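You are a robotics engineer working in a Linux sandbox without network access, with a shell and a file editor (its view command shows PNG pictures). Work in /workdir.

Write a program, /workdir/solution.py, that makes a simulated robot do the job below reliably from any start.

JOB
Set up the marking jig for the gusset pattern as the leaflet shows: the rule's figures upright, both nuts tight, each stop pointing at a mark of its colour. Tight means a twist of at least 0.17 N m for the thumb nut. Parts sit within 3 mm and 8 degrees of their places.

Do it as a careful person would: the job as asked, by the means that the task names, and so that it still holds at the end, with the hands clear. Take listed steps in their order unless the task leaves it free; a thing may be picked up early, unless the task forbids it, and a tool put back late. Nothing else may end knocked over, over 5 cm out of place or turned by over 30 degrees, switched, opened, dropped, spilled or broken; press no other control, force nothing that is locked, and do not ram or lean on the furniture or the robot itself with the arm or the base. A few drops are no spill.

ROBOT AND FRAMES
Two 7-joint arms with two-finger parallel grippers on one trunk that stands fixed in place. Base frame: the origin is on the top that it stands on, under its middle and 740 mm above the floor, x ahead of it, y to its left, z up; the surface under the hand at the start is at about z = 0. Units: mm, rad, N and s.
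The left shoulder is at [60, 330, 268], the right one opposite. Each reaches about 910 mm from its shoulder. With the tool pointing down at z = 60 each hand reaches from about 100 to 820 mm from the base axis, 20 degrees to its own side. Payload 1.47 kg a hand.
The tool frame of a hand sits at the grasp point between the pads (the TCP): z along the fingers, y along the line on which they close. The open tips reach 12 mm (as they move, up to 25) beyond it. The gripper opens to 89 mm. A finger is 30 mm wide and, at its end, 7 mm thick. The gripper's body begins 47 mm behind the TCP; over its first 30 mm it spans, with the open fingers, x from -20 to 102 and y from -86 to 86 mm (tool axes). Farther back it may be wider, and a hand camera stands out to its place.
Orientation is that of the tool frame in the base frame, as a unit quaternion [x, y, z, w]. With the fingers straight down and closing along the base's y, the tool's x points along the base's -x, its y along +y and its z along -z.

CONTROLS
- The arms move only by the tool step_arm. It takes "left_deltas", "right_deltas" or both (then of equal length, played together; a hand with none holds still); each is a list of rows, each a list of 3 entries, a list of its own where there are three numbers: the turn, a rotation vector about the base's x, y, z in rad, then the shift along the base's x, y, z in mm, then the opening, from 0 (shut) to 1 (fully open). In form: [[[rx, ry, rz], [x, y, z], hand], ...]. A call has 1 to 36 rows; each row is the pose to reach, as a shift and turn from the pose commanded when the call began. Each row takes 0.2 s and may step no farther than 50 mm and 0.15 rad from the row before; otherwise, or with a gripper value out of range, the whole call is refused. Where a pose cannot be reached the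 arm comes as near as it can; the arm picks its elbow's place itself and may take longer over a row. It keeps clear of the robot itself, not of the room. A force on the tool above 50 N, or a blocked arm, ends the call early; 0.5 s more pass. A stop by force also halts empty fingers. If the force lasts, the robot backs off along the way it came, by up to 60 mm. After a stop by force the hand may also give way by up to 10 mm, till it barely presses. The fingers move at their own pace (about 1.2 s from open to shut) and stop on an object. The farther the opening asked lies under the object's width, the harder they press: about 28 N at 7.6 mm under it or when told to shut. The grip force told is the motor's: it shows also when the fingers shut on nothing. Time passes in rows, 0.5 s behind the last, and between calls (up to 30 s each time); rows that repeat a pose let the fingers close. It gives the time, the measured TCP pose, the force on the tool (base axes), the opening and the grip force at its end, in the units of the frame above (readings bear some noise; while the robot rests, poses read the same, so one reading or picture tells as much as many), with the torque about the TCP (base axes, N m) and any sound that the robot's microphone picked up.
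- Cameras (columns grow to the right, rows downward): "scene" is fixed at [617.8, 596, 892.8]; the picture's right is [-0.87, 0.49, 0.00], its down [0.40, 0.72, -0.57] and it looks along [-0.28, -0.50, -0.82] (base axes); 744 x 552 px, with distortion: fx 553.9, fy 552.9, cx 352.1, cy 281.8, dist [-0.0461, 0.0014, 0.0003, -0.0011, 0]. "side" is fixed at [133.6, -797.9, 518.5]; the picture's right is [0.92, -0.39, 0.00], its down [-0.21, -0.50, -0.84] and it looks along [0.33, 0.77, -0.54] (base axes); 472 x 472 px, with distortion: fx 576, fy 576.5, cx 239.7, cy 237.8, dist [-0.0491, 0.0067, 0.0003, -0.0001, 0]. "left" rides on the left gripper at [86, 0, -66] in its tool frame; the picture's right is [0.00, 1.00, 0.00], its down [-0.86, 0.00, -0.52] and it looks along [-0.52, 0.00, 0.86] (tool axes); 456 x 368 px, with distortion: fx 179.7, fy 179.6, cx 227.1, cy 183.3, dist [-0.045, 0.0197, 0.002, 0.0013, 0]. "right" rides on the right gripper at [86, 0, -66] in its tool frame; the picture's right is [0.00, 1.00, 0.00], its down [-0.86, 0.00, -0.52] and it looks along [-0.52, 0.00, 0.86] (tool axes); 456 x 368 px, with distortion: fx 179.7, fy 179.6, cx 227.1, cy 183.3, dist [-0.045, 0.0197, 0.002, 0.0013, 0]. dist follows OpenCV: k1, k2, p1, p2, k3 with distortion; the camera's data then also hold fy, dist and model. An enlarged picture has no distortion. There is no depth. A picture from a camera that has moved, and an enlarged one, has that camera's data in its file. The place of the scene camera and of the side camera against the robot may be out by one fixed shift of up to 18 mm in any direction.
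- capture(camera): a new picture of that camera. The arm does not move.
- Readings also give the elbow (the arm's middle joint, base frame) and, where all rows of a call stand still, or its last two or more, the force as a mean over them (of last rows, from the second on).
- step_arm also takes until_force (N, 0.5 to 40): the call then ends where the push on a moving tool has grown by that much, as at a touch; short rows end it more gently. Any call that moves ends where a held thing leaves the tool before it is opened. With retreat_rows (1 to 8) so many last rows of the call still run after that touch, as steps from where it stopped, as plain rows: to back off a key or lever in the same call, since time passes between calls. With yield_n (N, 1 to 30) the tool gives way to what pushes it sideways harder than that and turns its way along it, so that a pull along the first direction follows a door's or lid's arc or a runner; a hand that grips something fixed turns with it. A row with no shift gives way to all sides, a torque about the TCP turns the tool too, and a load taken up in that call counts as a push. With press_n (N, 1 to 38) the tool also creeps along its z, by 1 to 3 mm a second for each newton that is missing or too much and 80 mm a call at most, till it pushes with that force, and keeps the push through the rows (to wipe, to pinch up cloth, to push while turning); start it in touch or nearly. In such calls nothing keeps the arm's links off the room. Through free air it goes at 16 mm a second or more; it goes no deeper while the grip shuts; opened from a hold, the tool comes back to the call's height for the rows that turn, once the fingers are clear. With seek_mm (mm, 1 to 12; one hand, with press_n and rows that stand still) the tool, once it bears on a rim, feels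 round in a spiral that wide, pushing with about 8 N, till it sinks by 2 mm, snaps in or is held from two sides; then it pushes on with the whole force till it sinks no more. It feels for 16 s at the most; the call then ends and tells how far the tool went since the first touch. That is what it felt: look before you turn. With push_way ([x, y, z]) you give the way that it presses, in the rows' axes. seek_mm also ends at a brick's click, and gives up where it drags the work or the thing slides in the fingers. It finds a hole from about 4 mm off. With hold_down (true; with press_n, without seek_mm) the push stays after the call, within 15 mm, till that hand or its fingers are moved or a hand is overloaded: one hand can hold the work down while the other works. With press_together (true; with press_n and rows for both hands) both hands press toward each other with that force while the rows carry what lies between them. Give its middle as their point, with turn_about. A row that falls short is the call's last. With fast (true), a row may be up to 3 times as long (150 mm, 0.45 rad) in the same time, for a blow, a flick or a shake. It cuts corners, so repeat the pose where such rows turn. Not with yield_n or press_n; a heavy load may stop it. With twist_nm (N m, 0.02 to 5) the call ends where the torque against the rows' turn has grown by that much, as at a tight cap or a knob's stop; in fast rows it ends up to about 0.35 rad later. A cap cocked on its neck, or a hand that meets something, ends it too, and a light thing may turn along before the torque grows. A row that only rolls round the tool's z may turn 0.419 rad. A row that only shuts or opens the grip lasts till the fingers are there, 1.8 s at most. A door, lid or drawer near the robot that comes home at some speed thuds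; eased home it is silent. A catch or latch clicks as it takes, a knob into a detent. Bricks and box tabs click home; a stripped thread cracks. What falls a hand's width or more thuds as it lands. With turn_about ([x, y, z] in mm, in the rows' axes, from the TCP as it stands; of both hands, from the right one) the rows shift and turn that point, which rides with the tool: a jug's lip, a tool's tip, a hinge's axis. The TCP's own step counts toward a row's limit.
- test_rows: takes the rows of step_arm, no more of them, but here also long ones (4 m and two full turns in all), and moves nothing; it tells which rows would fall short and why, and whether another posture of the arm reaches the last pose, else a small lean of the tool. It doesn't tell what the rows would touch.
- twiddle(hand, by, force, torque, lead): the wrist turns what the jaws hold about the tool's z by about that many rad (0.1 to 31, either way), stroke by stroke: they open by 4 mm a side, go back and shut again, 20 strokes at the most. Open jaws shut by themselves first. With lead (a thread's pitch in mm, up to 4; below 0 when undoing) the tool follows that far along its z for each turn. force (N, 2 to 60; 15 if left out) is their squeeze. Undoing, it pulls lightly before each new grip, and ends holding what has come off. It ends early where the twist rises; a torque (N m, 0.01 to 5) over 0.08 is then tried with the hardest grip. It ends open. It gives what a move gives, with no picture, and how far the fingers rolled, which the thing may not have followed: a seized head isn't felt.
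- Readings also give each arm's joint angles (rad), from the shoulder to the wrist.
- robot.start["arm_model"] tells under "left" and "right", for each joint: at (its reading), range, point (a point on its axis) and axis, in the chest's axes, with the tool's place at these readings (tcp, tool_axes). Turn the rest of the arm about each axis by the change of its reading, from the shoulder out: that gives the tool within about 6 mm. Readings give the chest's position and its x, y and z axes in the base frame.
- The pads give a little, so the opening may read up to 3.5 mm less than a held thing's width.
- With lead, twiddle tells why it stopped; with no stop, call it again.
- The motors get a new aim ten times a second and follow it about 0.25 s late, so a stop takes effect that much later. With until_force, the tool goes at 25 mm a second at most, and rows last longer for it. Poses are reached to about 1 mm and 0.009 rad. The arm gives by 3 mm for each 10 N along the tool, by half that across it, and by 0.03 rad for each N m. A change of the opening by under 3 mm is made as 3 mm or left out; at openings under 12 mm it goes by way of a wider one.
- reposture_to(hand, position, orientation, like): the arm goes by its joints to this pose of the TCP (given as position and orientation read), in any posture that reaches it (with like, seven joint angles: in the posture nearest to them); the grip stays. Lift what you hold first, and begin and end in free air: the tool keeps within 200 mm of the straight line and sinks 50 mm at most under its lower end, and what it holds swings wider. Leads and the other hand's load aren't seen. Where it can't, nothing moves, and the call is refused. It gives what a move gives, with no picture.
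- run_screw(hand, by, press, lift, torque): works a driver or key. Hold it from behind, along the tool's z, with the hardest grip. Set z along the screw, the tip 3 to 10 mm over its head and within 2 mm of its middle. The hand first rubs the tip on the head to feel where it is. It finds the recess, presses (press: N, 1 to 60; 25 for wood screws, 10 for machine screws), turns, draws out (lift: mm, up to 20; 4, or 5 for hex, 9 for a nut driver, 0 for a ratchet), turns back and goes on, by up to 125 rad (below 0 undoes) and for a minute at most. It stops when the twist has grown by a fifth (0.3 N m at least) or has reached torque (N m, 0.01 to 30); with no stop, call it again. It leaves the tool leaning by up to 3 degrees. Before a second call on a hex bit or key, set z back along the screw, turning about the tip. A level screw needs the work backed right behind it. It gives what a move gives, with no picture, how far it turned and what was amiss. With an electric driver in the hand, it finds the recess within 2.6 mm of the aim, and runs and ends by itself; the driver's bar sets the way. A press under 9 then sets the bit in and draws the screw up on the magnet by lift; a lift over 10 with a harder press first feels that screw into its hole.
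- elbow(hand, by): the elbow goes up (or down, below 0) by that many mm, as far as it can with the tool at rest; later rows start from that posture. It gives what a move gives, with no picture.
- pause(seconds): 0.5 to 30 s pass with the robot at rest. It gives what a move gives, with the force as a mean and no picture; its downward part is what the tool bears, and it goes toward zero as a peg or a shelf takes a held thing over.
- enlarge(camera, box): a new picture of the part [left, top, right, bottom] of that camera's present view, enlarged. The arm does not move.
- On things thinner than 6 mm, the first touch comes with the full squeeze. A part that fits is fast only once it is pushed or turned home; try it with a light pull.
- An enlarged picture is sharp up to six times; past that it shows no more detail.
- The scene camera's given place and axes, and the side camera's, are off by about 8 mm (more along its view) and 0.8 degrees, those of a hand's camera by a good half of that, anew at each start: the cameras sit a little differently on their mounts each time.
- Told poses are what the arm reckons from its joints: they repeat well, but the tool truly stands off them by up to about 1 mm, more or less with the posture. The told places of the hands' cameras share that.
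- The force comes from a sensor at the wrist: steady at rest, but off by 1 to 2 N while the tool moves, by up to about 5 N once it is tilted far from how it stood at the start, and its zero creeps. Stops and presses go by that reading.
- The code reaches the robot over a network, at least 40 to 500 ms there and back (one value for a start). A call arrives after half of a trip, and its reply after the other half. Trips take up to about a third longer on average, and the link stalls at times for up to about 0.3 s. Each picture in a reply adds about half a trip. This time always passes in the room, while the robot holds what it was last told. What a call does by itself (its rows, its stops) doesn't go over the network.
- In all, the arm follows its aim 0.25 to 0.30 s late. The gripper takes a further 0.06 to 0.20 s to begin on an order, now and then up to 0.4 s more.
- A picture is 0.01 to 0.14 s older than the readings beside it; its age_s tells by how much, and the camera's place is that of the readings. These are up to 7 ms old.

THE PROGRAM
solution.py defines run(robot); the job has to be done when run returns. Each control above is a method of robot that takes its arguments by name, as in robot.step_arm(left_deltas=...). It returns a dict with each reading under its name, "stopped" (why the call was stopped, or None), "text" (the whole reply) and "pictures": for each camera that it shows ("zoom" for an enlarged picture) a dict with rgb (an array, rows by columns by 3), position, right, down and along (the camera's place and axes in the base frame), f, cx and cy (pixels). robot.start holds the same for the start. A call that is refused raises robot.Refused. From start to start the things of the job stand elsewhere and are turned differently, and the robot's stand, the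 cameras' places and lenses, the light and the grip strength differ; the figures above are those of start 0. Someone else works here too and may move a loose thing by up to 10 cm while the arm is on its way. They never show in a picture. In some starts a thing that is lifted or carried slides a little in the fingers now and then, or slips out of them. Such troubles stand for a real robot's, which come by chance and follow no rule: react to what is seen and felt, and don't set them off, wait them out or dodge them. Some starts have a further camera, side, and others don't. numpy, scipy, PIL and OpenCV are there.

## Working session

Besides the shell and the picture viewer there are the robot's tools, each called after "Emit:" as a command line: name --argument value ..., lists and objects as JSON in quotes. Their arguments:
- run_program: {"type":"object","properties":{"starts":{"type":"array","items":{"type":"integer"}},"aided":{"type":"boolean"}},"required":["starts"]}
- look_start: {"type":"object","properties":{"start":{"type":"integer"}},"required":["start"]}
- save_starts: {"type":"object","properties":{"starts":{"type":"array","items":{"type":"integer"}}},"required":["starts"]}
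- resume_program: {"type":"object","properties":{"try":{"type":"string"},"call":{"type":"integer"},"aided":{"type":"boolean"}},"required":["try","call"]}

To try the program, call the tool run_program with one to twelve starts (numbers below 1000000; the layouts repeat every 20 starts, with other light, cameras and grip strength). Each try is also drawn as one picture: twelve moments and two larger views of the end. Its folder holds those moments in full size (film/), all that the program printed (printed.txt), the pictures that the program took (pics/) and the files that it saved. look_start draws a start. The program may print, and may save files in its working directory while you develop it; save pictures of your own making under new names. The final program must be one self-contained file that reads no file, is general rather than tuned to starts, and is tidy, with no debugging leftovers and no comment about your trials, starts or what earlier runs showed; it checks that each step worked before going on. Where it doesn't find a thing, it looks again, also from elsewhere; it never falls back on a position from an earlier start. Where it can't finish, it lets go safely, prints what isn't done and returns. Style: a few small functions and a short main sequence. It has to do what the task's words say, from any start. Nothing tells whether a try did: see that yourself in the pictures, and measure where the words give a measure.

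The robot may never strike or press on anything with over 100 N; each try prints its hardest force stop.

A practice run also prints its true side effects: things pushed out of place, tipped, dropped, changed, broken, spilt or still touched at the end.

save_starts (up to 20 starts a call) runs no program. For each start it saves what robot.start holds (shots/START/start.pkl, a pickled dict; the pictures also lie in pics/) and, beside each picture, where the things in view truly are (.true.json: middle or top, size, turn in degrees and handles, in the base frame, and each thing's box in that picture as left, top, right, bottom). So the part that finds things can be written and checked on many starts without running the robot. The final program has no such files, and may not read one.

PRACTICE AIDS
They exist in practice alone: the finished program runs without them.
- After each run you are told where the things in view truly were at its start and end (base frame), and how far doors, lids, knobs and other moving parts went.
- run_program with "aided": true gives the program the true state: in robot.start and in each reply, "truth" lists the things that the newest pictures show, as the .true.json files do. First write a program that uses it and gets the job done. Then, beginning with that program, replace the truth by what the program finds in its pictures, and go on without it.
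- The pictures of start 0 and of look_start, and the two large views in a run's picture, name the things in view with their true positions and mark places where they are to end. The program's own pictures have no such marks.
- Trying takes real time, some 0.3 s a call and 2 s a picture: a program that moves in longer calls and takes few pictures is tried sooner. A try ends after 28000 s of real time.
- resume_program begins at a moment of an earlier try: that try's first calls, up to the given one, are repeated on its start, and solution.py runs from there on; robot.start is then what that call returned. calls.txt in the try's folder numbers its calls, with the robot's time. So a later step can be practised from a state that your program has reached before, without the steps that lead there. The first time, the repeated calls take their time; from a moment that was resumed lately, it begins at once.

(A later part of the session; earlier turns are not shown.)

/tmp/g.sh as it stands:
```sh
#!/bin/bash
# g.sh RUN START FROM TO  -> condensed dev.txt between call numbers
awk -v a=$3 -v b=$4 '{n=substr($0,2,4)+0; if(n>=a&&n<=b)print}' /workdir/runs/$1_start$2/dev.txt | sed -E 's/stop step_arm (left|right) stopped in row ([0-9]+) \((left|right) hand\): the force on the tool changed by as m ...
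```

Emit:
run_program --starts '[84,96,97,98,99,85,86,88,92,102,103,113]' --aided true

```text
start 84: the program ran to its end; ended at 2177 s after 945 calls; force stops 0; side effects: none; picture: runs/032_start84/film.png
truly, at the start (base frame, mm): marking jig middle [316.0, 20.0, 18.0], turned -96.0 degrees; gusset pattern middle [332.0, 435.0, 22.0], turned 5.0 degrees; inch rule middle [339.0, 357.0, 23.0], turned 5.0 degrees; end fence middle [267.0, 291.0, 18.0], turned 172.0 degrees; short pencil middle [235.0, 287.0, 61.0], turned -85.0 degrees; try square middle [220.0, -309.0, 17.0], turned -146.0 degrees; brass weight middle [275.0, -422.0, 25.0], turned 52.0 degrees; brass weight middle [378.0, -401.0, 25.0], turned -107.0 degrees; red notch stop middle [323.0, -305.0, 23.0], turned -102.0 degrees; yellow notch stop middle [445.0, -234.0, 25.0], turned -81.0 degrees; red notch stop middle [442.0, -443.0, 16.0], turned 73.0 degrees; blue notch stop middle [370.0, -246.0, 25.0], turned -81.0 degrees; red notch stop middle [486.0, -297.0, 23.0], turned -80.0 degrees; yellow notch stop middle [443.0, -359.0, 23.0], turned 143.0 degrees; blue notch stop middle [547.0, -367.0, 16.0], turned 139.0 degrees; thumb nut middle [414.0, 304.0, 20.0], turned -85.0 degrees
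truly, at the end (base frame, mm): marking jig middle [316.0, 20.0, 18.0], turned -96.0 degrees; gusset pattern middle [294.0, 22.0, 21.0], turned -96.0 degrees; inch rule middle [339.0, 18.0, 22.0], turned -96.0 degrees; end fence middle [292.0, 189.0, 23.0], turned -96.0 degrees; short pencil middle [254.0, -146.0, 60.0], turned -76.0 degrees; try square middle [292.0, -15.0, 32.0], turned -95.0 degrees; brass weight middle [277.0, -84.0, 40.0], turned 100.0 degrees; brass weight middle [298.0, 109.0, 40.0], turned 68.0 degrees; red notch stop middle [368.0, 66.0, 24.0], turned -95.0 degrees; yellow notch stop middle [356.0, -61.0, 24.0], turned -96.0 degrees; red notch stop middle [361.0, -10.0, 24.0], turned -96.0 degrees; blue notch stop middle [351.0, -111.0, 24.0], turned -96.0 degrees; red notch stop middle [376.0, 142.0, 24.0], turned -95.0 degrees; yellow notch stop middle [373.0, 117.0, 24.0], turned -95.0 degrees; blue notch stop middle [363.0, 16.0, 24.0], turned -95.0 degrees; thumb nut middle [355.0, 185.0, 30.0], turned 20.0 degrees
Trying again: the left hand was stopped on its way.
The jig is set up.

start 96: the program ran to its end; ended at 1584 s after 787 calls; force stops 0; side effects: none; picture: runs/032_start96/film.png
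truly, at the start (base frame, mm): marking jig middle [400.0, 170.0, 18.0], turned -90.0 degrees; gusset pattern middle [344.0, 576.0, 22.0], turned 12.0 degrees; inch rule middle [360.0, 499.0, 23.0], turned 12.0 degrees; end fence middle [353.0, 437.0, 24.0], turned -78.0 degrees; short pencil middle [265.0, 418.0, 61.0], turned -78.0 degrees; try square middle [268.0, -120.0, 17.0], turned -90.0 degrees; brass weight middle [263.0, -221.0, 25.0], turned -90.0 degrees; brass weight middle [338.0, -221.0, 25.0], turned -90.0 degrees; red notch stop middle [365.0, -151.0, 23.0], turned -176.0 degrees; yellow notch stop middle [489.0, -80.0, 25.0], turned -90.0 degrees; red notch stop middle [450.0, -275.0, 16.0], turned 88.0 degrees; blue notch stop middle [413.0, -80.0, 25.0], turned -90.0 degrees; red notch stop middle [556.0, -144.0, 16.0], turned 151.0 degrees; yellow notch stop middle [413.0, -180.0, 25.0], turned -90.0 degrees; blue notch stop middle [519.0, -184.0, 21.0], turned 0.0 degrees; thumb nut middle [472.0, 458.0, 14.0], turned 20.0 degrees
truly, at the end (base frame, mm): marking jig middle [400.0, 170.0, 18.0], turned -90.0 degrees; gusset pattern middle [377.0, 170.0, 21.0], turned -90.0 degrees; inch rule middle [423.0, 170.0, 22.0], turned -90.0 degrees; end fence middle [360.0, 335.0, 23.0], turned 90.0 degrees; short pencil middle [355.0, -2.0, 60.0], turned -70.0 degrees; try square middle [379.0, 133.0, 32.0], turned -90.0 degrees; brass weight middle [374.0, 61.0, 40.0], turned -31.0 degrees; brass weight middle [373.0, 255.0, 40.0], turned -14.0 degrees; red notch stop middle [447.0, 297.0, 24.0], turned -90.0 degrees; yellow notch stop middle [448.0, 94.0, 24.0], turned -90.0 degrees; red notch stop middle [448.0, 221.0, 24.0], turned -90.0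 degrees; blue notch stop middle [448.0, 170.0, 24.0], turned -90.0 degrees; red notch stop middle [447.0, 145.0, 24.0], turned -90.0 degrees; yellow notch stop middle [447.0, 271.0, 24.0], turned -90.0 degrees; blue notch stop middle [447.0, 43.0, 24.0], turned -90.0 degrees; thumb nut middle [423.0, 338.0, 30.0], turned 102.0 degrees
The jig is set up.

start 97: the program ran to its end; ended at 1798 s after 903 calls; force stops 0; side effects: none; picture: runs/032_start97/film.png
truly, at the start (base frame, mm): marking jig middle [340.0, 130.0, 18.0], turned 141.0 degrees; gusset pattern middle [295.0, 519.0, 22.0], turned 10.0 degrees; inch rule middle [308.0, 443.0, 23.0], turned 10.0 degrees; end fence middle [252.0, 362.0, 24.0], turned -159.0 degrees; short pencil middle [210.0, 365.0, 61.0], turned -80.0 degrees; try square middle [252.0, -175.0, 17.0], turned -160.0 degrees; brass weight middle [223.0, -299.0, 25.0], turned -76.0 degrees; brass weight middle [296.0, -281.0, 25.0], turned -76.0 degrees; red notch stop middle [346.0, -175.0, 25.0], turned -76.0 degrees; yellow notch stop middle [435.0, -95.0, 20.0], turned 29.0 degrees; red notch stop middle [472.0, -243.0, 23.0], turned -44.0 degrees; blue notch stop middle [334.0, -126.0, 25.0], turned -76.0 degrees; red notch stop middle [420.0, -157.0, 25.0], turned -76.0 degrees; yellow notch stop middle [327.0, -217.0, 23.0], turned 101.0 degrees; blue notch stop middle [412.0, -213.0, 23.0], turned -179.0 degrees; thumb nut middle [347.0, 402.0, 14.0], turned 172.0 degrees
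truly, at the end (base frame, mm): marking jig middle [340.0, 130.0, 18.0], turned 141.0 degrees; gusset pattern middle [354.0, 148.0, 21.0], turned 141.0 degrees; inch rule middle [326.0, 113.0, 22.0], turned 141.0 degrees; end fence middle [493.0, 57.0, 23.0], turned 141.0 degrees; short pencil middle [235.0, 273.0, 60.0], turned -10.0 degrees; try square middle [323.0, 169.0, 32.0], turned 141.0 degrees; brass weight middle [423.0, 97.0, 40.0], turned -99.0 degrees; brass weight middle [274.0, 219.0, 40.0], turned -127.0 degrees; red notch stop middle [409.0, 13.0, 24.0], turned 141.0 degrees; yellow notch stop middle [251.0, 141.0, 24.0], turned 141.0 degrees; red notch stop middle [290.0, 109.0, 24.0], turned 141.0 degrees; blue notch stop middle [310.0, 93.0, 24.0], turned 141.0 degrees; red notch stop middle [349.0, 61.0, 24.0], turned 141.0 degrees; yellow notch stop middle [389.0, 29.0, 24.0], turned 141.0 degrees; blue notch stop middle [212.0, 173.0, 24.0], turned 141.0 degrees; thumb nut middle [195.0, 218.0, 30.0], turned -17.0 degrees
The jig is set up.

start 98: the program ran to its end; ended at 1518 s after 818 calls; force stops 0; side effects: none; picture: runs/032_start98/film.png
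truly, at the start (base frame, mm): marking jig middle [361.0, 89.0, 18.0], turned -177.0 degrees; gusset pattern middle [401.0, 600.0, 22.0], turned -6.0 degrees; inch rule middle [393.0, 522.0, 23.0], turned -6.0 degrees; end fence middle [540.0, 376.0, 15.0], turned 1.0 degrees; short pencil middle [277.0, 474.0, 61.0], turned -96.0 degrees; try square middle [247.0, -101.0, 17.0], turned -104.0 degrees; brass weight middle [301.0, -227.0, 25.0], turned -76.0 degrees; brass weight middle [363.0, -239.0, 25.0], turned -2.0 degrees; red notch stop middle [361.0, -101.0, 23.0], turned -114.0 degrees; yellow notch stop middle [536.0, -54.0, 27.0], turned 116.0 degrees; red notch stop middle [452.0, -279.0, 16.0], turned -70.0 degrees; blue notch stop middle [415.0, -33.0, 8.0], turned -13.0 degrees; red notch stop middle [488.0, -130.0, 25.0], turned -90.0 degrees; yellow notch stop middle [333.0, -158.0, 23.0], turned 58.0 degrees; blue notch stop middle [488.0, -180.0, 25.0], turned -90.0 degrees; thumb nut middle [431.0, 434.0, 17.0], turned -54.0 degrees
truly, at the end (base frame, mm): marking jig middle [361.0, 89.0, 18.0], turned -177.0 degrees; gusset pattern middle [360.0, 112.0, 21.0], turned -177.0 degrees; inch rule middle [363.0, 67.0, 22.0], turned -177.0 degrees; end fence middle [524.0, 138.0, 23.0], turned -177.0 degrees; short pencil middle [187.0, 125.0, 60.0], turned 144.0 degrees; try square middle [323.0, 108.0, 32.0], turned -178.0 degrees; brass weight middle [252.0, 111.0, 40.0], turned -23.0 degrees; brass weight middle [445.0, 119.0, 40.0], turned 18.0 degrees; red notch stop middle [414.0, 44.0, 24.0], turned -177.0 degrees; yellow notch stop middle [465.0, 47.0, 24.0], turned -177.0 degrees; red notch stop middle [338.0, 40.0, 24.0], turned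 -178.0 degrees; blue notch stop middle [236.0, 36.0, 24.0], turned -177.0 degrees; red notch stop middle [490.0, 48.0, 24.0], turned -177.0 degrees; yellow notch stop middle [288.0, 38.0, 24.0], turned -177.0 degrees; blue notch stop middle [364.0, 42.0, 24.0], turned -177.0 degrees; thumb nut middle [194.0, 58.0, 30.0], turned 88.0 degrees
The jig is set up.

start 99: the program ran to its end; ended at 1640 s after 780 calls; force stops 0; side effects: none; picture: runs/032_start99/film.png
truly, at the start (base frame, mm): marking jig middle [362.0, 119.0, 18.0], turned 54.0 degrees; gusset pattern middle [323.0, 541.0, 22.0], turned 13.0 degrees; inch rule middle [340.0, 465.0, 23.0], turned 13.0 degrees; end fence middle [209.0, 370.0, 22.0], turned 18.0 degrees; short pencil middle [246.0, 382.0, 61.0], turned -77.0 degrees; try square middle [196.0, -165.0, 17.0], turned -105.0 degrees; brass weight middle [207.0, -276.0, 25.0], turned 62.0 degrees; brass weight middle [370.0, -309.0, 25.0], turned 1.0 degrees; red notch stop middle [284.0, -190.0, 23.0], turned -77.0 degrees; yellow notch stop middle [435.0, -170.0, 25.0], turned -95.0 degrees; red notch stop middle [534.0, -279.0, 16.0], turned 55.0 degrees; blue notch stop middle [359.0, -163.0, 25.0], turned -95.0 degrees; red notch stop middle [431.0, -220.0, 25.0], turned -95.0 degrees; yellow notch stop middle [294.0, -254.0, 23.0], turned 88.0 degrees; blue notch stop middle [539.0, -225.0, 16.0], turned -137.0 degrees; thumb nut middle [398.0, 394.0, 16.0], turned -71.0 degrees
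truly, at the end (base frame, mm): marking jig middle [362.0, 119.0, 18.0], turned 54.0 degrees; gusset pattern middle [381.0, 105.0, 21.0], turned 54.0 degrees; inch rule middle [343.0, 133.0, 22.0], turned 54.0 degrees; end fence middle [297.0, -38.0, 23.0], turned -126.0 degrees; short pencil middle [500.0, 231.0, 60.0], turned -80.0 degrees; try square middle [401.0, 137.0, 32.0], turned 53.0 degrees; brass weight middle [334.0, 34.0, 40.0], turned 13.0 degrees; brass weight middle [448.0, 189.0, 40.0], turned 26.0 degrees; red notch stop middle [249.0, 44.0, 24.0], turned 53.0 degrees; yellow notch stop middle [264.0, 66.0, 24.0], turned 54.0 degrees; red notch stop middle [339.0, 168.0, 24.0], turned 54.0 degrees; blue notch stop middle [324.0, 148.0, 24.0], turned 54.0 degrees; red notch stop middle [293.0, 106.0, 24.0], turned 55.0 degrees; yellow notch stop middle [369.0, 208.0, 24.0], turned 54.0 degrees; blue notch stop middle [398.0, 250.0, 24.0], turned 54.0 degrees; thumb nut middle [244.0, -3.0, 30.0], turned 126.0 degrees
The jig is set up.

start 85: the program ran to its end; ended at 2316 s after 1001 calls; force stops 0; side effects: none; picture: runs/032_start85/film.png
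truly, at the start (base frame, mm): marking jig middle [400.0, 20.0, 18.0], turned -90.0 degrees; gusset pattern middle [372.0, 435.0, 22.0], turned -3.0 degrees; inch rule middle [369.0, 358.0, 23.0], turned -3.0 degrees; end fence middle [346.0, 298.0, 24.0], turned -93.0 degrees; short pencil middle [256.0, 302.0, 61.0], turned -93.0 degrees; try square middle [314.0, -347.0, 17.0], turned 14.0 degrees; brass weight middle [215.0, -308.0, 25.0], turned 50.0 degrees; brass weight middle [348.0, -411.0, 25.0], turned 86.0 degrees; red notch stop middle [392.0, -318.0, 25.0], turned -79.0 degrees; yellow notch stop middle [486.0, -245.0, 21.0], turned 11.0 degrees; red notch stop middle [442.0, -403.0, 15.0], turned -170.0 degrees; blue notch stop middle [410.0, -245.0, 23.0], turned -45.0 degrees; red notch stop middle [433.0, -282.0, 23.0], turned -85.0 degrees; yellow notch stop middle [401.0, -367.0, 25.0], turned -79.0 degrees; blue notch stop middle [550.0, -377.0, 16.0], turned 34.0 degrees; thumb nut middle [429.0, 309.0, 15.0], turned 73.0 degrees
truly, at the end (base frame, mm): marking jig middle [400.0, 20.0, 18.0], turned -90.0 degrees; gusset pattern middle [377.0, 20.0, 21.0], turned -90.0 degrees; inch rule middle [423.0, 20.0, 22.0], turned -90.0 degrees; end fence middle [360.0, 185.0, 23.0], turned -90.0 degrees; short pencil middle [355.0, -151.0, 60.0], turned 52.0 degrees; try square middle [379.0, -16.0, 32.0], turned -90.0 degrees; brass weight middle [373.0, 105.0, 40.0], turned -24.0 degrees; brass weight middle [374.0, -87.0, 40.0], turned -79.0 degrees; red notch stop middle [448.0, 71.0, 24.0], turned -90.0 degrees; yellow notch stop middle [448.0, -56.0, 24.0], turned -90.0 degrees; red notch stop middle [448.0, -5.0, 24.0], turned -90.0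 degrees; blue notch stop middle [448.0, 20.0, 24.0], turned -90.0 degrees; red notch stop middle [448.0, 148.0, 24.0], turned -90.0 degrees; yellow notch stop middle [448.0, 122.0, 24.0], turned -90.0 degrees; blue notch stop middle [447.0, -107.0, 24.0], turned -90.0 degrees; thumb nut middle [423.0, 188.0, 30.0], turned -147.0 degrees
Trying again: something is in the way of the red stop.
Trying again: something is in the way of the red stop.
Trying again: the right hand was stopped on its way.
Trying again: something is in the way of the red stop.
Trying again: something is in the way of the weight.
The jig is set up.

start 86: the program ran to its end; ended at 1493 s after 795 calls; force stops 0; side effects: none; picture: runs/032_start86/film.png
truly, at the start (base frame, mm): marking jig middle [328.0, 36.0, 18.0], turned -157.0 degrees; gusset pattern middle [363.0, 421.0, 22.0], turned 10.0 degrees; inch rule middle [377.0, 344.0, 23.0], turned 10.0 degrees; end fence middle [232.0, 240.0, 19.0], turned -39.0 degrees; short pencil middle [280.0, 265.0, 61.0], turned -80.0 degrees; try square middle [222.0, -244.0, 17.0], turned -95.0 degrees; brass weight middle [314.0, -257.0, 25.0], turned 26.0 degrees; brass weight middle [254.0, -339.0, 25.0], turned -89.0 degrees; red notch stop middle [381.0, -261.0, 25.0], turned -96.0 degrees; yellow notch stop middle [457.0, -192.0, 23.0], turned 122.0 degrees; red notch stop middle [511.0, -423.0, 15.0], turned -158.0 degrees; blue notch stop middle [365.0, -184.0, 23.0], turned -105.0 degrees; red notch stop middle [488.0, -243.0, 22.0], turned 174.0 degrees; yellow notch stop middle [396.0, -335.0, 23.0], turned -174.0 degrees; blue notch stop middle [452.0, -318.0, 25.0], turned -96.0 degrees; thumb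 nut middle [446.0, 284.0, 15.0], turned -51.0 degrees
truly, at the end (base frame, mm): marking jig middle [328.0, 36.0, 18.0], turned -157.0 degrees; gusset pattern middle [319.0, 57.0, 21.0], turned -157.0 degrees; inch rule middle [338.0, 15.0, 22.0], turned -157.0 degrees; end fence middle [465.0, 137.0, 23.0], turned 23.0 degrees; short pencil middle [152.0, 11.0, 60.0], turned -82.0 degrees; try square middle [285.0, 40.0, 32.0], turned -157.0 degrees; brass weight middle [397.0, 94.0, 40.0], turned 108.0 degrees; brass weight middle [219.0, 19.0, 40.0], turned 52.0 degrees; red notch stop middle [464.0, 42.0, 24.0], turned -157.0 degrees; yellow notch stop middle [440.0, 32.0, 24.0], turned -157.0 degrees; red notch stop middle [323.0, -17.0, 24.0], turned -157.0 degrees; blue notch stop middle [229.0, -57.0, 24.0], turned -157.0 degrees; red notch stop middle [394.0, 12.0, 24.0], turned -157.0 degrees; yellow notch stop middle [276.0, -37.0, 24.0], turned -157.0 degrees; blue notch stop middle [347.0, -7.0, 24.0], turned -157.0 degrees; thumb nut middle [182.0, -50.0, 30.0], turned -53.0 degrees
The jig is set up.

start 88: the program ran to its end; ended at 1590 s after 901 calls; force stops 0; side effects: none; picture: runs/032_start88/film.png
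truly, at the start (base frame, mm): marking jig middle [329.0, 70.0, 18.0], turned -120.0 degrees; gusset pattern middle [351.0, 483.0, 22.0], turned 3.0 degrees; inch rule middle [355.0, 405.0, 23.0], turned 3.0 degrees; end fence middle [191.0, 336.0, 21.0], turned 42.0 degrees; short pencil middle [248.0, 340.0, 61.0], turned -87.0 degrees; try square middle [203.0, -227.0, 17.0], turned -96.0 degrees; brass weight middle [312.0, -346.0, 25.0], turned 63.0 degrees; brass weight middle [272.0, -245.0, 25.0], turned 10.0 degrees; red notch stop middle [345.0, -252.0, 25.0], turned -96.0 degrees; yellow notch stop middle [404.0, -216.0, 23.0], turned 13.0 degrees; red notch stop middle [410.0, -359.0, 25.0], turned -96.0 degrees; blue notch stop middle [350.0, -202.0, 25.0], turned -96.0 degrees; red notch stop middle [489.0, -285.0, 16.0], turned -6.0 degrees; yellow notch stop middle [340.0, -302.0, 25.0], turned -96.0 degrees; blue notch stop middle [393.0, -308.0, 23.0], turned 83.0 degrees; thumb nut middle [389.0, 328.0, 14.0], turned -113.0 degrees
truly, at the end (base frame, mm): marking jig middle [329.0, 70.0, 18.0], turned -120.0 degrees; gusset pattern middle [309.0, 81.0, 21.0], turned -120.0 degrees; inch rule middle [349.0, 58.0, 22.0], turned -120.0 degrees; end fence middle [377.0, 232.0, 23.0], turned -120.0 degrees; short pencil middle [203.0, -56.0, 60.0], turned 15.0 degrees; try square middle [292.0, 49.0, 32.0], turned -120.0 degrees; brass weight middle [252.0, -10.0, 40.0], turned 167.0 degrees; brass weight middle [348.0, 157.0, 40.0], turned -79.0 degrees; red notch stop middle [434.0, 156.0, 24.0], turned -120.0 degrees; yellow notch stop middle [421.0, 134.0, 24.0], turned -120.0 degrees; red notch stop middle [396.0, 90.0, 24.0], turned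 -120.0 degrees; blue notch stop middle [370.0, 46.0, 24.0], turned -120.0 degrees; red notch stop middle [357.0, 24.0, 24.0], turned -120.0 degrees; yellow notch stop middle [332.0, -20.0, 24.0], turned -120.0 degrees; blue notch stop middle [306.0, -63.0, 24.0], turned -120.0 degrees; thumb nut middle [264.0, -87.0, 30.0], turned -9.0 degrees
Trying again: the nut does not lie as expected.
Trying again: the left hand was stopped on its way.
The jig is set up.

start 92: the program ran to its end; ended at 1491 s after 797 calls; force stops 0; side effects: none; picture: runs/032_start92/film.png
truly, at the start (base frame, mm): marking jig middle [316.0, 57.0, 18.0], turned 180.0 degrees; gusset pattern middle [373.0, 388.0, 22.0], turned 3.0 degrees; inch rule middle [377.0, 310.0, 23.0], turned 3.0 degrees; end fence middle [360.0, 249.0, 24.0], turned -87.0 degrees; short pencil middle [271.0, 244.0, 61.0], turned -87.0 degrees; try square middle [216.0, -297.0, 17.0], turned -81.0 degrees; brass weight middle [227.0, -398.0, 25.0], turned -81.0 degrees; brass weight middle [400.0, -283.0, 25.0], turned 164.0 degrees; red notch stop middle [287.0, -265.0, 23.0], turned -157.0 degrees; yellow notch stop middle [407.0, -197.0, 27.0], turned 27.0 degrees; red notch stop middle [407.0, -389.0, 23.0], turned 112.0 degrees; blue notch stop middle [343.0, -215.0, 23.0], turned -74.0 degrees; red notch stop middle [456.0, -232.0, 23.0], turned -100.0 degrees; yellow notch stop middle [361.0, -383.0, 23.0], turned 28.0 degrees; blue notch stop middle [425.0, -346.0, 23.0], turned 111.0 degrees; thumb nut middle [450.0, 254.0, 20.0], turned -87.0 degrees
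truly, at the end (base frame, mm): marking jig middle [316.0, 57.0, 18.0], turned 180.0 degrees; gusset pattern middle [317.0, 80.0, 21.0], turned 180.0 degrees; inch rule middle [316.0, 34.0, 22.0], turned 180.0 degrees; end fence middle [481.0, 96.0, 23.0], turned 180.0 degrees; short pencil middle [144.0, 104.0, 60.0], turned 138.0 degrees; try square middle [279.0, 78.0, 32.0], turned -180.0 degrees; brass weight middle [207.0, 85.0, 40.0], turned 174.0 degrees; brass weight middle [402.0, 84.0, 40.0], turned -61.0 degrees; red notch stop middle [443.0, 9.0, 24.0], turned 180.0 degrees; yellow notch stop middle [418.0, 9.0, 24.0], turned 180.0 degrees; red notch stop middle [366.0, 10.0, 24.0], turned 180.0 degrees; blue notch stop middle [188.0, 11.0, 24.0], turned 180.0 degrees; red notch stop middle [291.0, 10.0, 24.0], turned 180.0 degrees; yellow notch stop middle [240.0, 11.0, 24.0], turned 180.0 degrees; blue notch stop middle [316.0, 10.0, 24.0], turned 180.0 degrees; thumb nut middle [484.0, 33.0, 30.0], turned -83.0 degrees
The jig is set up.

start 102: the program ran to its end; ended at 1989 s after 909 calls; force stops 0; side effects: none; picture: runs/032_start102/film.png
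truly, at the start (base frame, mm): marking jig middle [332.0, 148.0, 18.0], turned 155.0 degrees; gusset pattern middle [364.0, 541.0, 22.0], turned -9.0 degrees; inch rule middle [352.0, 464.0, 23.0], turned -9.0 degrees; end fence middle [275.0, 395.0, 21.0], turned 81.0 degrees; short pencil middle [234.0, 422.0, 61.0], turned -99.0 degrees; try square middle [226.0, -222.0, 17.0], turned -81.0 degrees; brass weight middle [236.0, -322.0, 25.0], turned -81.0 degrees; brass weight middle [316.0, -269.0, 25.0], turned 74.0 degrees; red notch stop middle [326.0, -213.0, 23.0], turned -74.0 degrees; yellow notch stop middle [437.0, -89.0, 16.0], turned -148.0 degrees; red notch stop middle [445.0, -318.0, 23.0], turned 54.0 degrees; blue notch stop middle [362.0, -160.0, 25.0], turned -81.0 degrees; red notch stop middle [546.0, -150.0, 16.0], turned 104.0 degrees; yellow notch stop middle [378.0, -259.0, 25.0], turned -81.0 degrees; blue notch stop middle [453.0, -247.0, 25.0], turned -81.0 degrees; thumb nut middle [383.0, 355.0, 12.0], turned 171.0 degrees
truly, at the end (base frame, mm): marking jig middle [332.0, 148.0, 18.0], turned 155.0 degrees; gusset pattern middle [341.0, 169.0, 21.0], turned 155.0 degrees; inch rule middle [322.0, 128.0, 22.0], turned 155.0 degrees; end fence middle [498.0, 114.0, 23.0], turned 155.0 degrees; short pencil middle [196.0, 263.0, 60.0], turned -176.0 degrees; try square middle [306.0, 182.0, 32.0], turned 155.0 degrees; brass weight middle [420.0, 136.0, 40.0], turned -45.0 degrees; brass weight middle [246.0, 219.0, 40.0], turned -128.0 degrees; red notch stop middle [426.0, 51.0, 24.0], turned 154.0 degrees; yellow notch stop middle [243.0, 138.0, 24.0], turned 155.0 degrees; red notch stop middle [289.0, 116.0, 24.0], turned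 154.0 degrees; blue notch stop middle [312.0, 106.0, 24.0], turned 155.0 degrees; red notch stop middle [358.0, 84.0, 24.0], turned 155.0 degrees; yellow notch stop middle [404.0, 62.0, 24.0], turned 155.0 degrees; blue notch stop middle [196.0, 159.0, 24.0], turned 155.0 degrees; thumb nut middle [170.0, 199.0, 30.0], turned -60.0 degrees
The jig is set up.

start 103: the program ran to its end; ended at 2392 s after 1077 calls; force stops 0; side effects: none; picture: runs/032_start103/film.png
truly, at the start (base frame, mm): marking jig middle [363.0, 258.0, 18.0], turned 2.0 degrees; gusset pattern middle [337.0, 600.0, 22.0], turned 0.0 degrees; inch rule middle [336.0, 522.0, 23.0], turned 0.0 degrees; end fence middle [316.0, 462.0, 24.0], turned -90.0 degrees; short pencil middle [226.0, 462.0, 61.0], turned -90.0 degrees; try square middle [248.0, -90.0, 17.0], turned 0.0 degrees; brass weight middle [418.0, -167.0, 25.0], turned 116.0 degrees; brass weight middle [325.0, -177.0, 25.0], turned 9.0 degrees; red notch stop middle [337.0, -51.0, 23.0], turned 180.0 degrees; yellow notch stop middle [429.0, 12.0, 23.0], turned -162.0 degrees; red notch stop middle [529.0, -209.0, 8.0], turned 6.0 degrees; blue notch stop middle [349.0, -16.0, 15.0], turned 4.0 degrees; red notch stop middle [424.0, -35.0, 15.0], turned -15.0 degrees; yellow notch stop middle [402.0, -109.0, 25.0], turned -80.0 degrees; blue notch stop middle [564.0, -78.0, 8.0], turned 67.0 degrees; thumb nut middle [406.0, 461.0, 20.0], turned -90.0 degrees
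truly, at the end (base frame, mm): marking jig middle [363.0, 258.0, 18.0], turned 3.0 degrees; gusset pattern middle [364.0, 235.0, 21.0], turned 2.0 degrees; inch rule middle [362.0, 281.0, 22.0], turned 3.0 degrees; end fence middle [200.0, 211.0, 23.0], turned -178.0 degrees; short pencil middle [537.0, 220.0, 60.0], turned -54.0 degrees; try square middle [401.0, 239.0, 32.0], turned 3.0 degrees; brass weight middle [279.0, 227.0, 40.0], turned -139.0 degrees; brass weight middle [472.0, 235.0, 40.0], turned 165.0 degrees; red notch stop middle [234.0, 300.0, 24.0], turned 2.0 degrees; yellow notch stop middle [259.0, 301.0, 24.0], turned 3.0 degrees; red notch stop middle [310.0, 303.0, 24.0], turned 3.0 degrees; blue notch stop middle [361.0, 305.0, 24.0], turned 3.0 degrees; red notch stop middle [386.0, 307.0, 24.0], turned 3.0 degrees; yellow notch stop middle [437.0, 308.0, 24.0], turned 2.0 degrees; blue notch stop middle [488.0, 310.0, 24.0], turned 3.0 degrees; thumb nut middle [194.0, 273.0, 30.0], turned -150.0 degrees
The jig is set up.

start 113: the program ran to its end; ended at 1818 s after 996 calls; force stops 0; side effects: none; picture: runs/032_start113/film.png
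truly, at the start (base frame, mm): marking jig middle [300.0, 170.0, 18.0], turned -90.0 degrees; gusset pattern middle [221.0, 577.0, 22.0], turned 2.0 degrees; inch rule middle [223.0, 499.0, 23.0], turned 2.0 degrees; end fence middle [205.0, 438.0, 24.0], turned -88.0 degrees; short pencil middle [115.0, 436.0, 61.0], turned -88.0 degrees; try square middle [155.0, -127.0, 17.0], turned -87.0 degrees; brass weight middle [239.0, -107.0, 25.0], turned 3.0 degrees; brass weight middle [227.0, -191.0, 25.0], turned 160.0 degrees; red notch stop middle [336.0, -138.0, 22.0], turned 99.0 degrees; yellow notch stop middle [393.0, -53.0, 23.0], turned -63.0 degrees; red notch stop middle [421.0, -229.0, 27.0], turned -51.0 degrees; blue notch stop middle [342.0, -80.0, 15.0], turned -2.0 degrees; red notch stop middle [408.0, -133.0, 23.0], turned 174.0 degrees; yellow notch stop middle [303.0, -180.0, 25.0], turned -87.0 degrees; blue notch stop middle [378.0, -176.0, 25.0], turned -87.0 degrees; thumb nut middle [294.0, 441.0, 20.0], turned -88.0 degrees
truly, at the end (base frame, mm): marking jig middle [300.0, 170.0, 18.0], turned -90.0 degrees; gusset pattern middle [277.0, 169.0, 21.0], turned -90.0 degrees; inch rule middle [323.0, 169.0, 22.0], turned -90.0 degrees; end fence middle [260.0, 335.0, 23.0], turned -90.0 degrees; short pencil middle [256.0, -2.0, 60.0], turned 90.0 degrees; try square middle [280.0, 131.0, 32.0], turned -90.0 degrees; brass weight middle [272.0, 255.0, 40.0], turned 110.0 degrees; brass weight middle [273.0, 61.0, 40.0], turned 131.0 degrees; red notch stop middle [347.0, 144.0, 24.0], turned -90.0 degrees; yellow notch stop middle [348.0, 94.0, 24.0], turned -90.0 degrees; red notch stop middle [347.0, 297.0, 24.0], turned -90.0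 degrees; blue notch stop middle [348.0, 43.0, 24.0], turned -90.0 degrees; red notch stop middle [347.0, 221.0, 24.0], turned -90.0 degrees; yellow notch stop middle [347.0, 272.0, 24.0], turned -90.0 degrees; blue notch stop middle [347.0, 170.0, 24.0], turned -90.0 degrees; thumb nut middle [323.0, 2.0, 30.0], turned 21.0 degrees
Trying again: the yellow stop did not come up.
Trying again: the blue stop did not come up.
The jig is set up.
```

```bash
cd /workdir; ls; wc -l src/*; /tmp/g.sh 032 85 0 3000 | grep -B4 -A1 TROUBLE | cut -c1-260 | head -100
```

```text
dev.txt
dev_tail.py
devlib.py
mont.py
pics
runs
shots
show.py
solution.py
src
start0
   206 src/a_geom.py
   172 src/b_shapes.py
    81 src/c_view.py
   117 src/d_fit.py
   262 src/d_search.py
   236 src/e_arm.py
   316 src/f_bench.py
   284 src/g_plan.py
   346 src/h_work.py
    86 src/z_dev.py
  2106 total
[17 39] elbow right q[-0.3 -0.5 -0.4 2.3 -0.2 1.3 0.2] [-34. -321.1 550. ]
[33 75] PLAY failed right [4.5 0.3] q[-0.26 -0.22 0.89 2.19 0.2 1.1 -0.88]
[33 75] TROUBLE in go the right hand was stopped on its way
[39 84] camera right True [401.8 18.6 0. ] yaw-90.1 up0.0 [-2.4 6.1 5.3]
--
[446 1205] PLACED red stop off 0.5
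[448 1205] LEG red stop right from [397.1 -318.1 21.3] yaw-79.7 up0.0 w15.6/27 gc0.4 lean0>0 str 0.1 0.0 tight 0.3 0.0 SEAT [453.3 70.1 20.6] yaw-90.2 up0.0 2.1s
[451 1214] see red stop m0.97 d[0.7 0.4 -0.2] a0.2 [397.8 -317.7 21.1] yaw-79.7 up0.2 | err [1.4 -0.5 -0. ] tyaw -79.0 tt 0
[453 1220] feel short 4.1 at [400. -317.9 85.3] F[0.9 0.3 0. ]
[453 1220] TROUBLE in take something is in the way of the red stop
[454 1222] grip 26.6 -> 26.8 0.1N F[0.9 0.1 -0.1] at [400. -317.9 85.3] q[0.5 -0.2 -0.5 2.7 -0.2 0.6 -0. ]
[467 1249] PLAY failed right [4.5 0.3] q[0.84 -0.61 -0.7 2.59 -0.43 1.08 -1.68]
[467 1249] TROUBLE in go the right hand was stopped on its way
[471 1251] jig d[0. 0. 0.] a0.00
--
[493 1297] PLACED red stop off 0.6
[495 1297] LEG red stop right from [447.7 -406.1 15.3] yaw-170.1 up90.0 w19.5/30 gc1.9 lean50>40 str 1.9 0.0 tight 0.3 0.0 REST [244. -44.5 12. ] yaw180.0 up0.0 6.5s
[498 1311] see red stop m0.94 d[2.3 2.3 0.6] a0.5 [450.1 -403.9 16. ] yaw144.5 up89.9 | err [3.3 0.7 1. ] tyaw -130.0 tt 90
[500 1317] feel short 5.5 at [400.6 -436. 62.6] F[1.1 0.5 -0.3]
[500 1317] TROUBLE in take something is in the way of the red stop
[501 1318] grip 30.5 -> 30.0 0.1N F[1.2 0.5 -0.2] at [400.6 -436. 62.6] q[0.8 -1. -1.9 2.9 -0.5 0.1 -1.3]
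--
[538 1403] grip 30.5 -> 30.0 0.1N F[0.6 0.2 -0.3] at [484.4 -502.8 38.3] q[-0.4 0.5 -0.4 2.1 1.2 1.3 -2.6]
[541 1407] see red stop m0.96 d[-0.3 -0.1 0.1] a0.3 [499.8 -477.9 12.1] yaw60.0 up0.3 | err [2.7 1.9 0. ] tyaw 60.0 tt 0
[543 1407] LEG red stop right from [499.8 -477.9 12.1] yaw60.0 up0.3 w19.5/30 gc0.4 lean0>0 str 0.1 0.0 tight 0.3 0.0 SEAT [453.3 -5.6 20.5] yaw-90.1 up0.1 1.0s
[546 1420] PLAY failed right [4.7 0.2] q[0.13 0.06 -0.47 2.18 0.04 0.91 1.73]
[546 1420] TROUBLE in go the right hand was stopped on its way
[547 1421] grip 30.5 -> 30.0 0.1N F[0.4 0. -0.1] at [496.5 -480.2 161.7] q[0.1 0.1 -0.5 2.2 0. 0.9 1.7]
--
[561 1444] searched; missing [] leaflet [560.1 -22. 0. ] yaw-2.0 up0.0 trays ['[3.696e+02 3.753e+02 2.000e-01] yaw-2.6 up0.0', '[3.649e+02 -3.489e+02 -1.000e-01] yaw10.5 up0.1']
[563 1444] LEG red stop right from [497.8 -480.2 11.5] yaw60.3 up0.0 w19.5/30 gc0.4 lean0>0 str 0.0 0.3 tight 0.3 0.0 SEAT [453.3 -5.6 20.5] yaw-90.1 up0.1 1.0s
[566 1454] see red stop m0.96 d[0.5 -0.1 0.2] a0.2 [498.3 -480.3 11.7] yaw60.3 up0.2 | err [1.3 -0.5 -0.4] tyaw 60.0 tt 0
[568 1460] feel short 4.1 at [495. -482.3 84.6] F[0.3 -0.1 0.1]
[568 1460] TROUBLE in take something is in the way of the red stop
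[569 1462] grip 30.5 -> 30.8 0.1N F[0.3 -0.1 -0.2] at [495. -482.3 84.6] q[0. 0.2 -0.4 2.3 0.1 0.7 -1.5]
--
[882 2107] see weight m0.85 d[2.4 -1.7 -0.6] a0.9 [377.6 -90.4 21.4] yaw135.0 up0.9 | err [0.4 -1.3 -0.4] tyaw -122.0 tt 0
[884 2107] LEG weight right from [377.6 -90.4 21.4] yaw-180.0 up0.9 w19.2/30 gc-0.0 lean1>0 str 0.0 0.0 tight 0.3 0.0 SEAT [375.2 -88.7 22. ] yaw135.0 up0.1 2.3s
[887 2115] see weight m0.88 d[1.1 -0.4 -0.4] a0.1 [378.7 -90.8 21.1] yaw-179.9 up0.8 | err [1.4 -1.7 -0.8] tyaw -122.0 tt 0
[889 2122] feel short 4.9 at [372.7 -91.1 104.1] F[0.6 -0.3 0. ]
[889 2122] TROUBLE in take something is in the way of the weight
[890 2123] grip 30.2 -> 30.0 0.0N F[0.6 -0.2 0. ] at [372.7 -91.1 104.1] q[0.4 -0.1 0.2 2.5 0. 0.7 0.7]
[903 2149] PLAY failed right [4.6 0.1] q[0.64 -0.24 0.04 2.38 0.01 1. -2.06]
[903 2149] TROUBLE in go the right hand was stopped on its way
[907 2152] jig d[0. 0. 0.] a0.00
--
[955 2249] grip 18.4 -> 18.5 0.1N F[0.7 -0.2 0. ] at [354.1 -152.1 84.9] q[0.6 -0.2 -0.1 2.7 -0. 0.6 1.6]
[958 2254] see pencil m0.85 d[-0.1 -1. -0. ] a0.3 [356.8 -153.8 5.6] yaw119.9 up0.4 | err [2. -2.5 -0.4] tyaw 52.0 tt 0
[958 2254] PLACED pencil off 1.0
[961 2261] PLAY failed right [3.8 0.4] q[0.78 0.34 0.11 1.67 -0.04 1.13 1.21]
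[961 2261] TROUBLE in go the right hand was stopped on its way
[979 2275] jig d[-0.7 -0.3 0.7] a0.03
```

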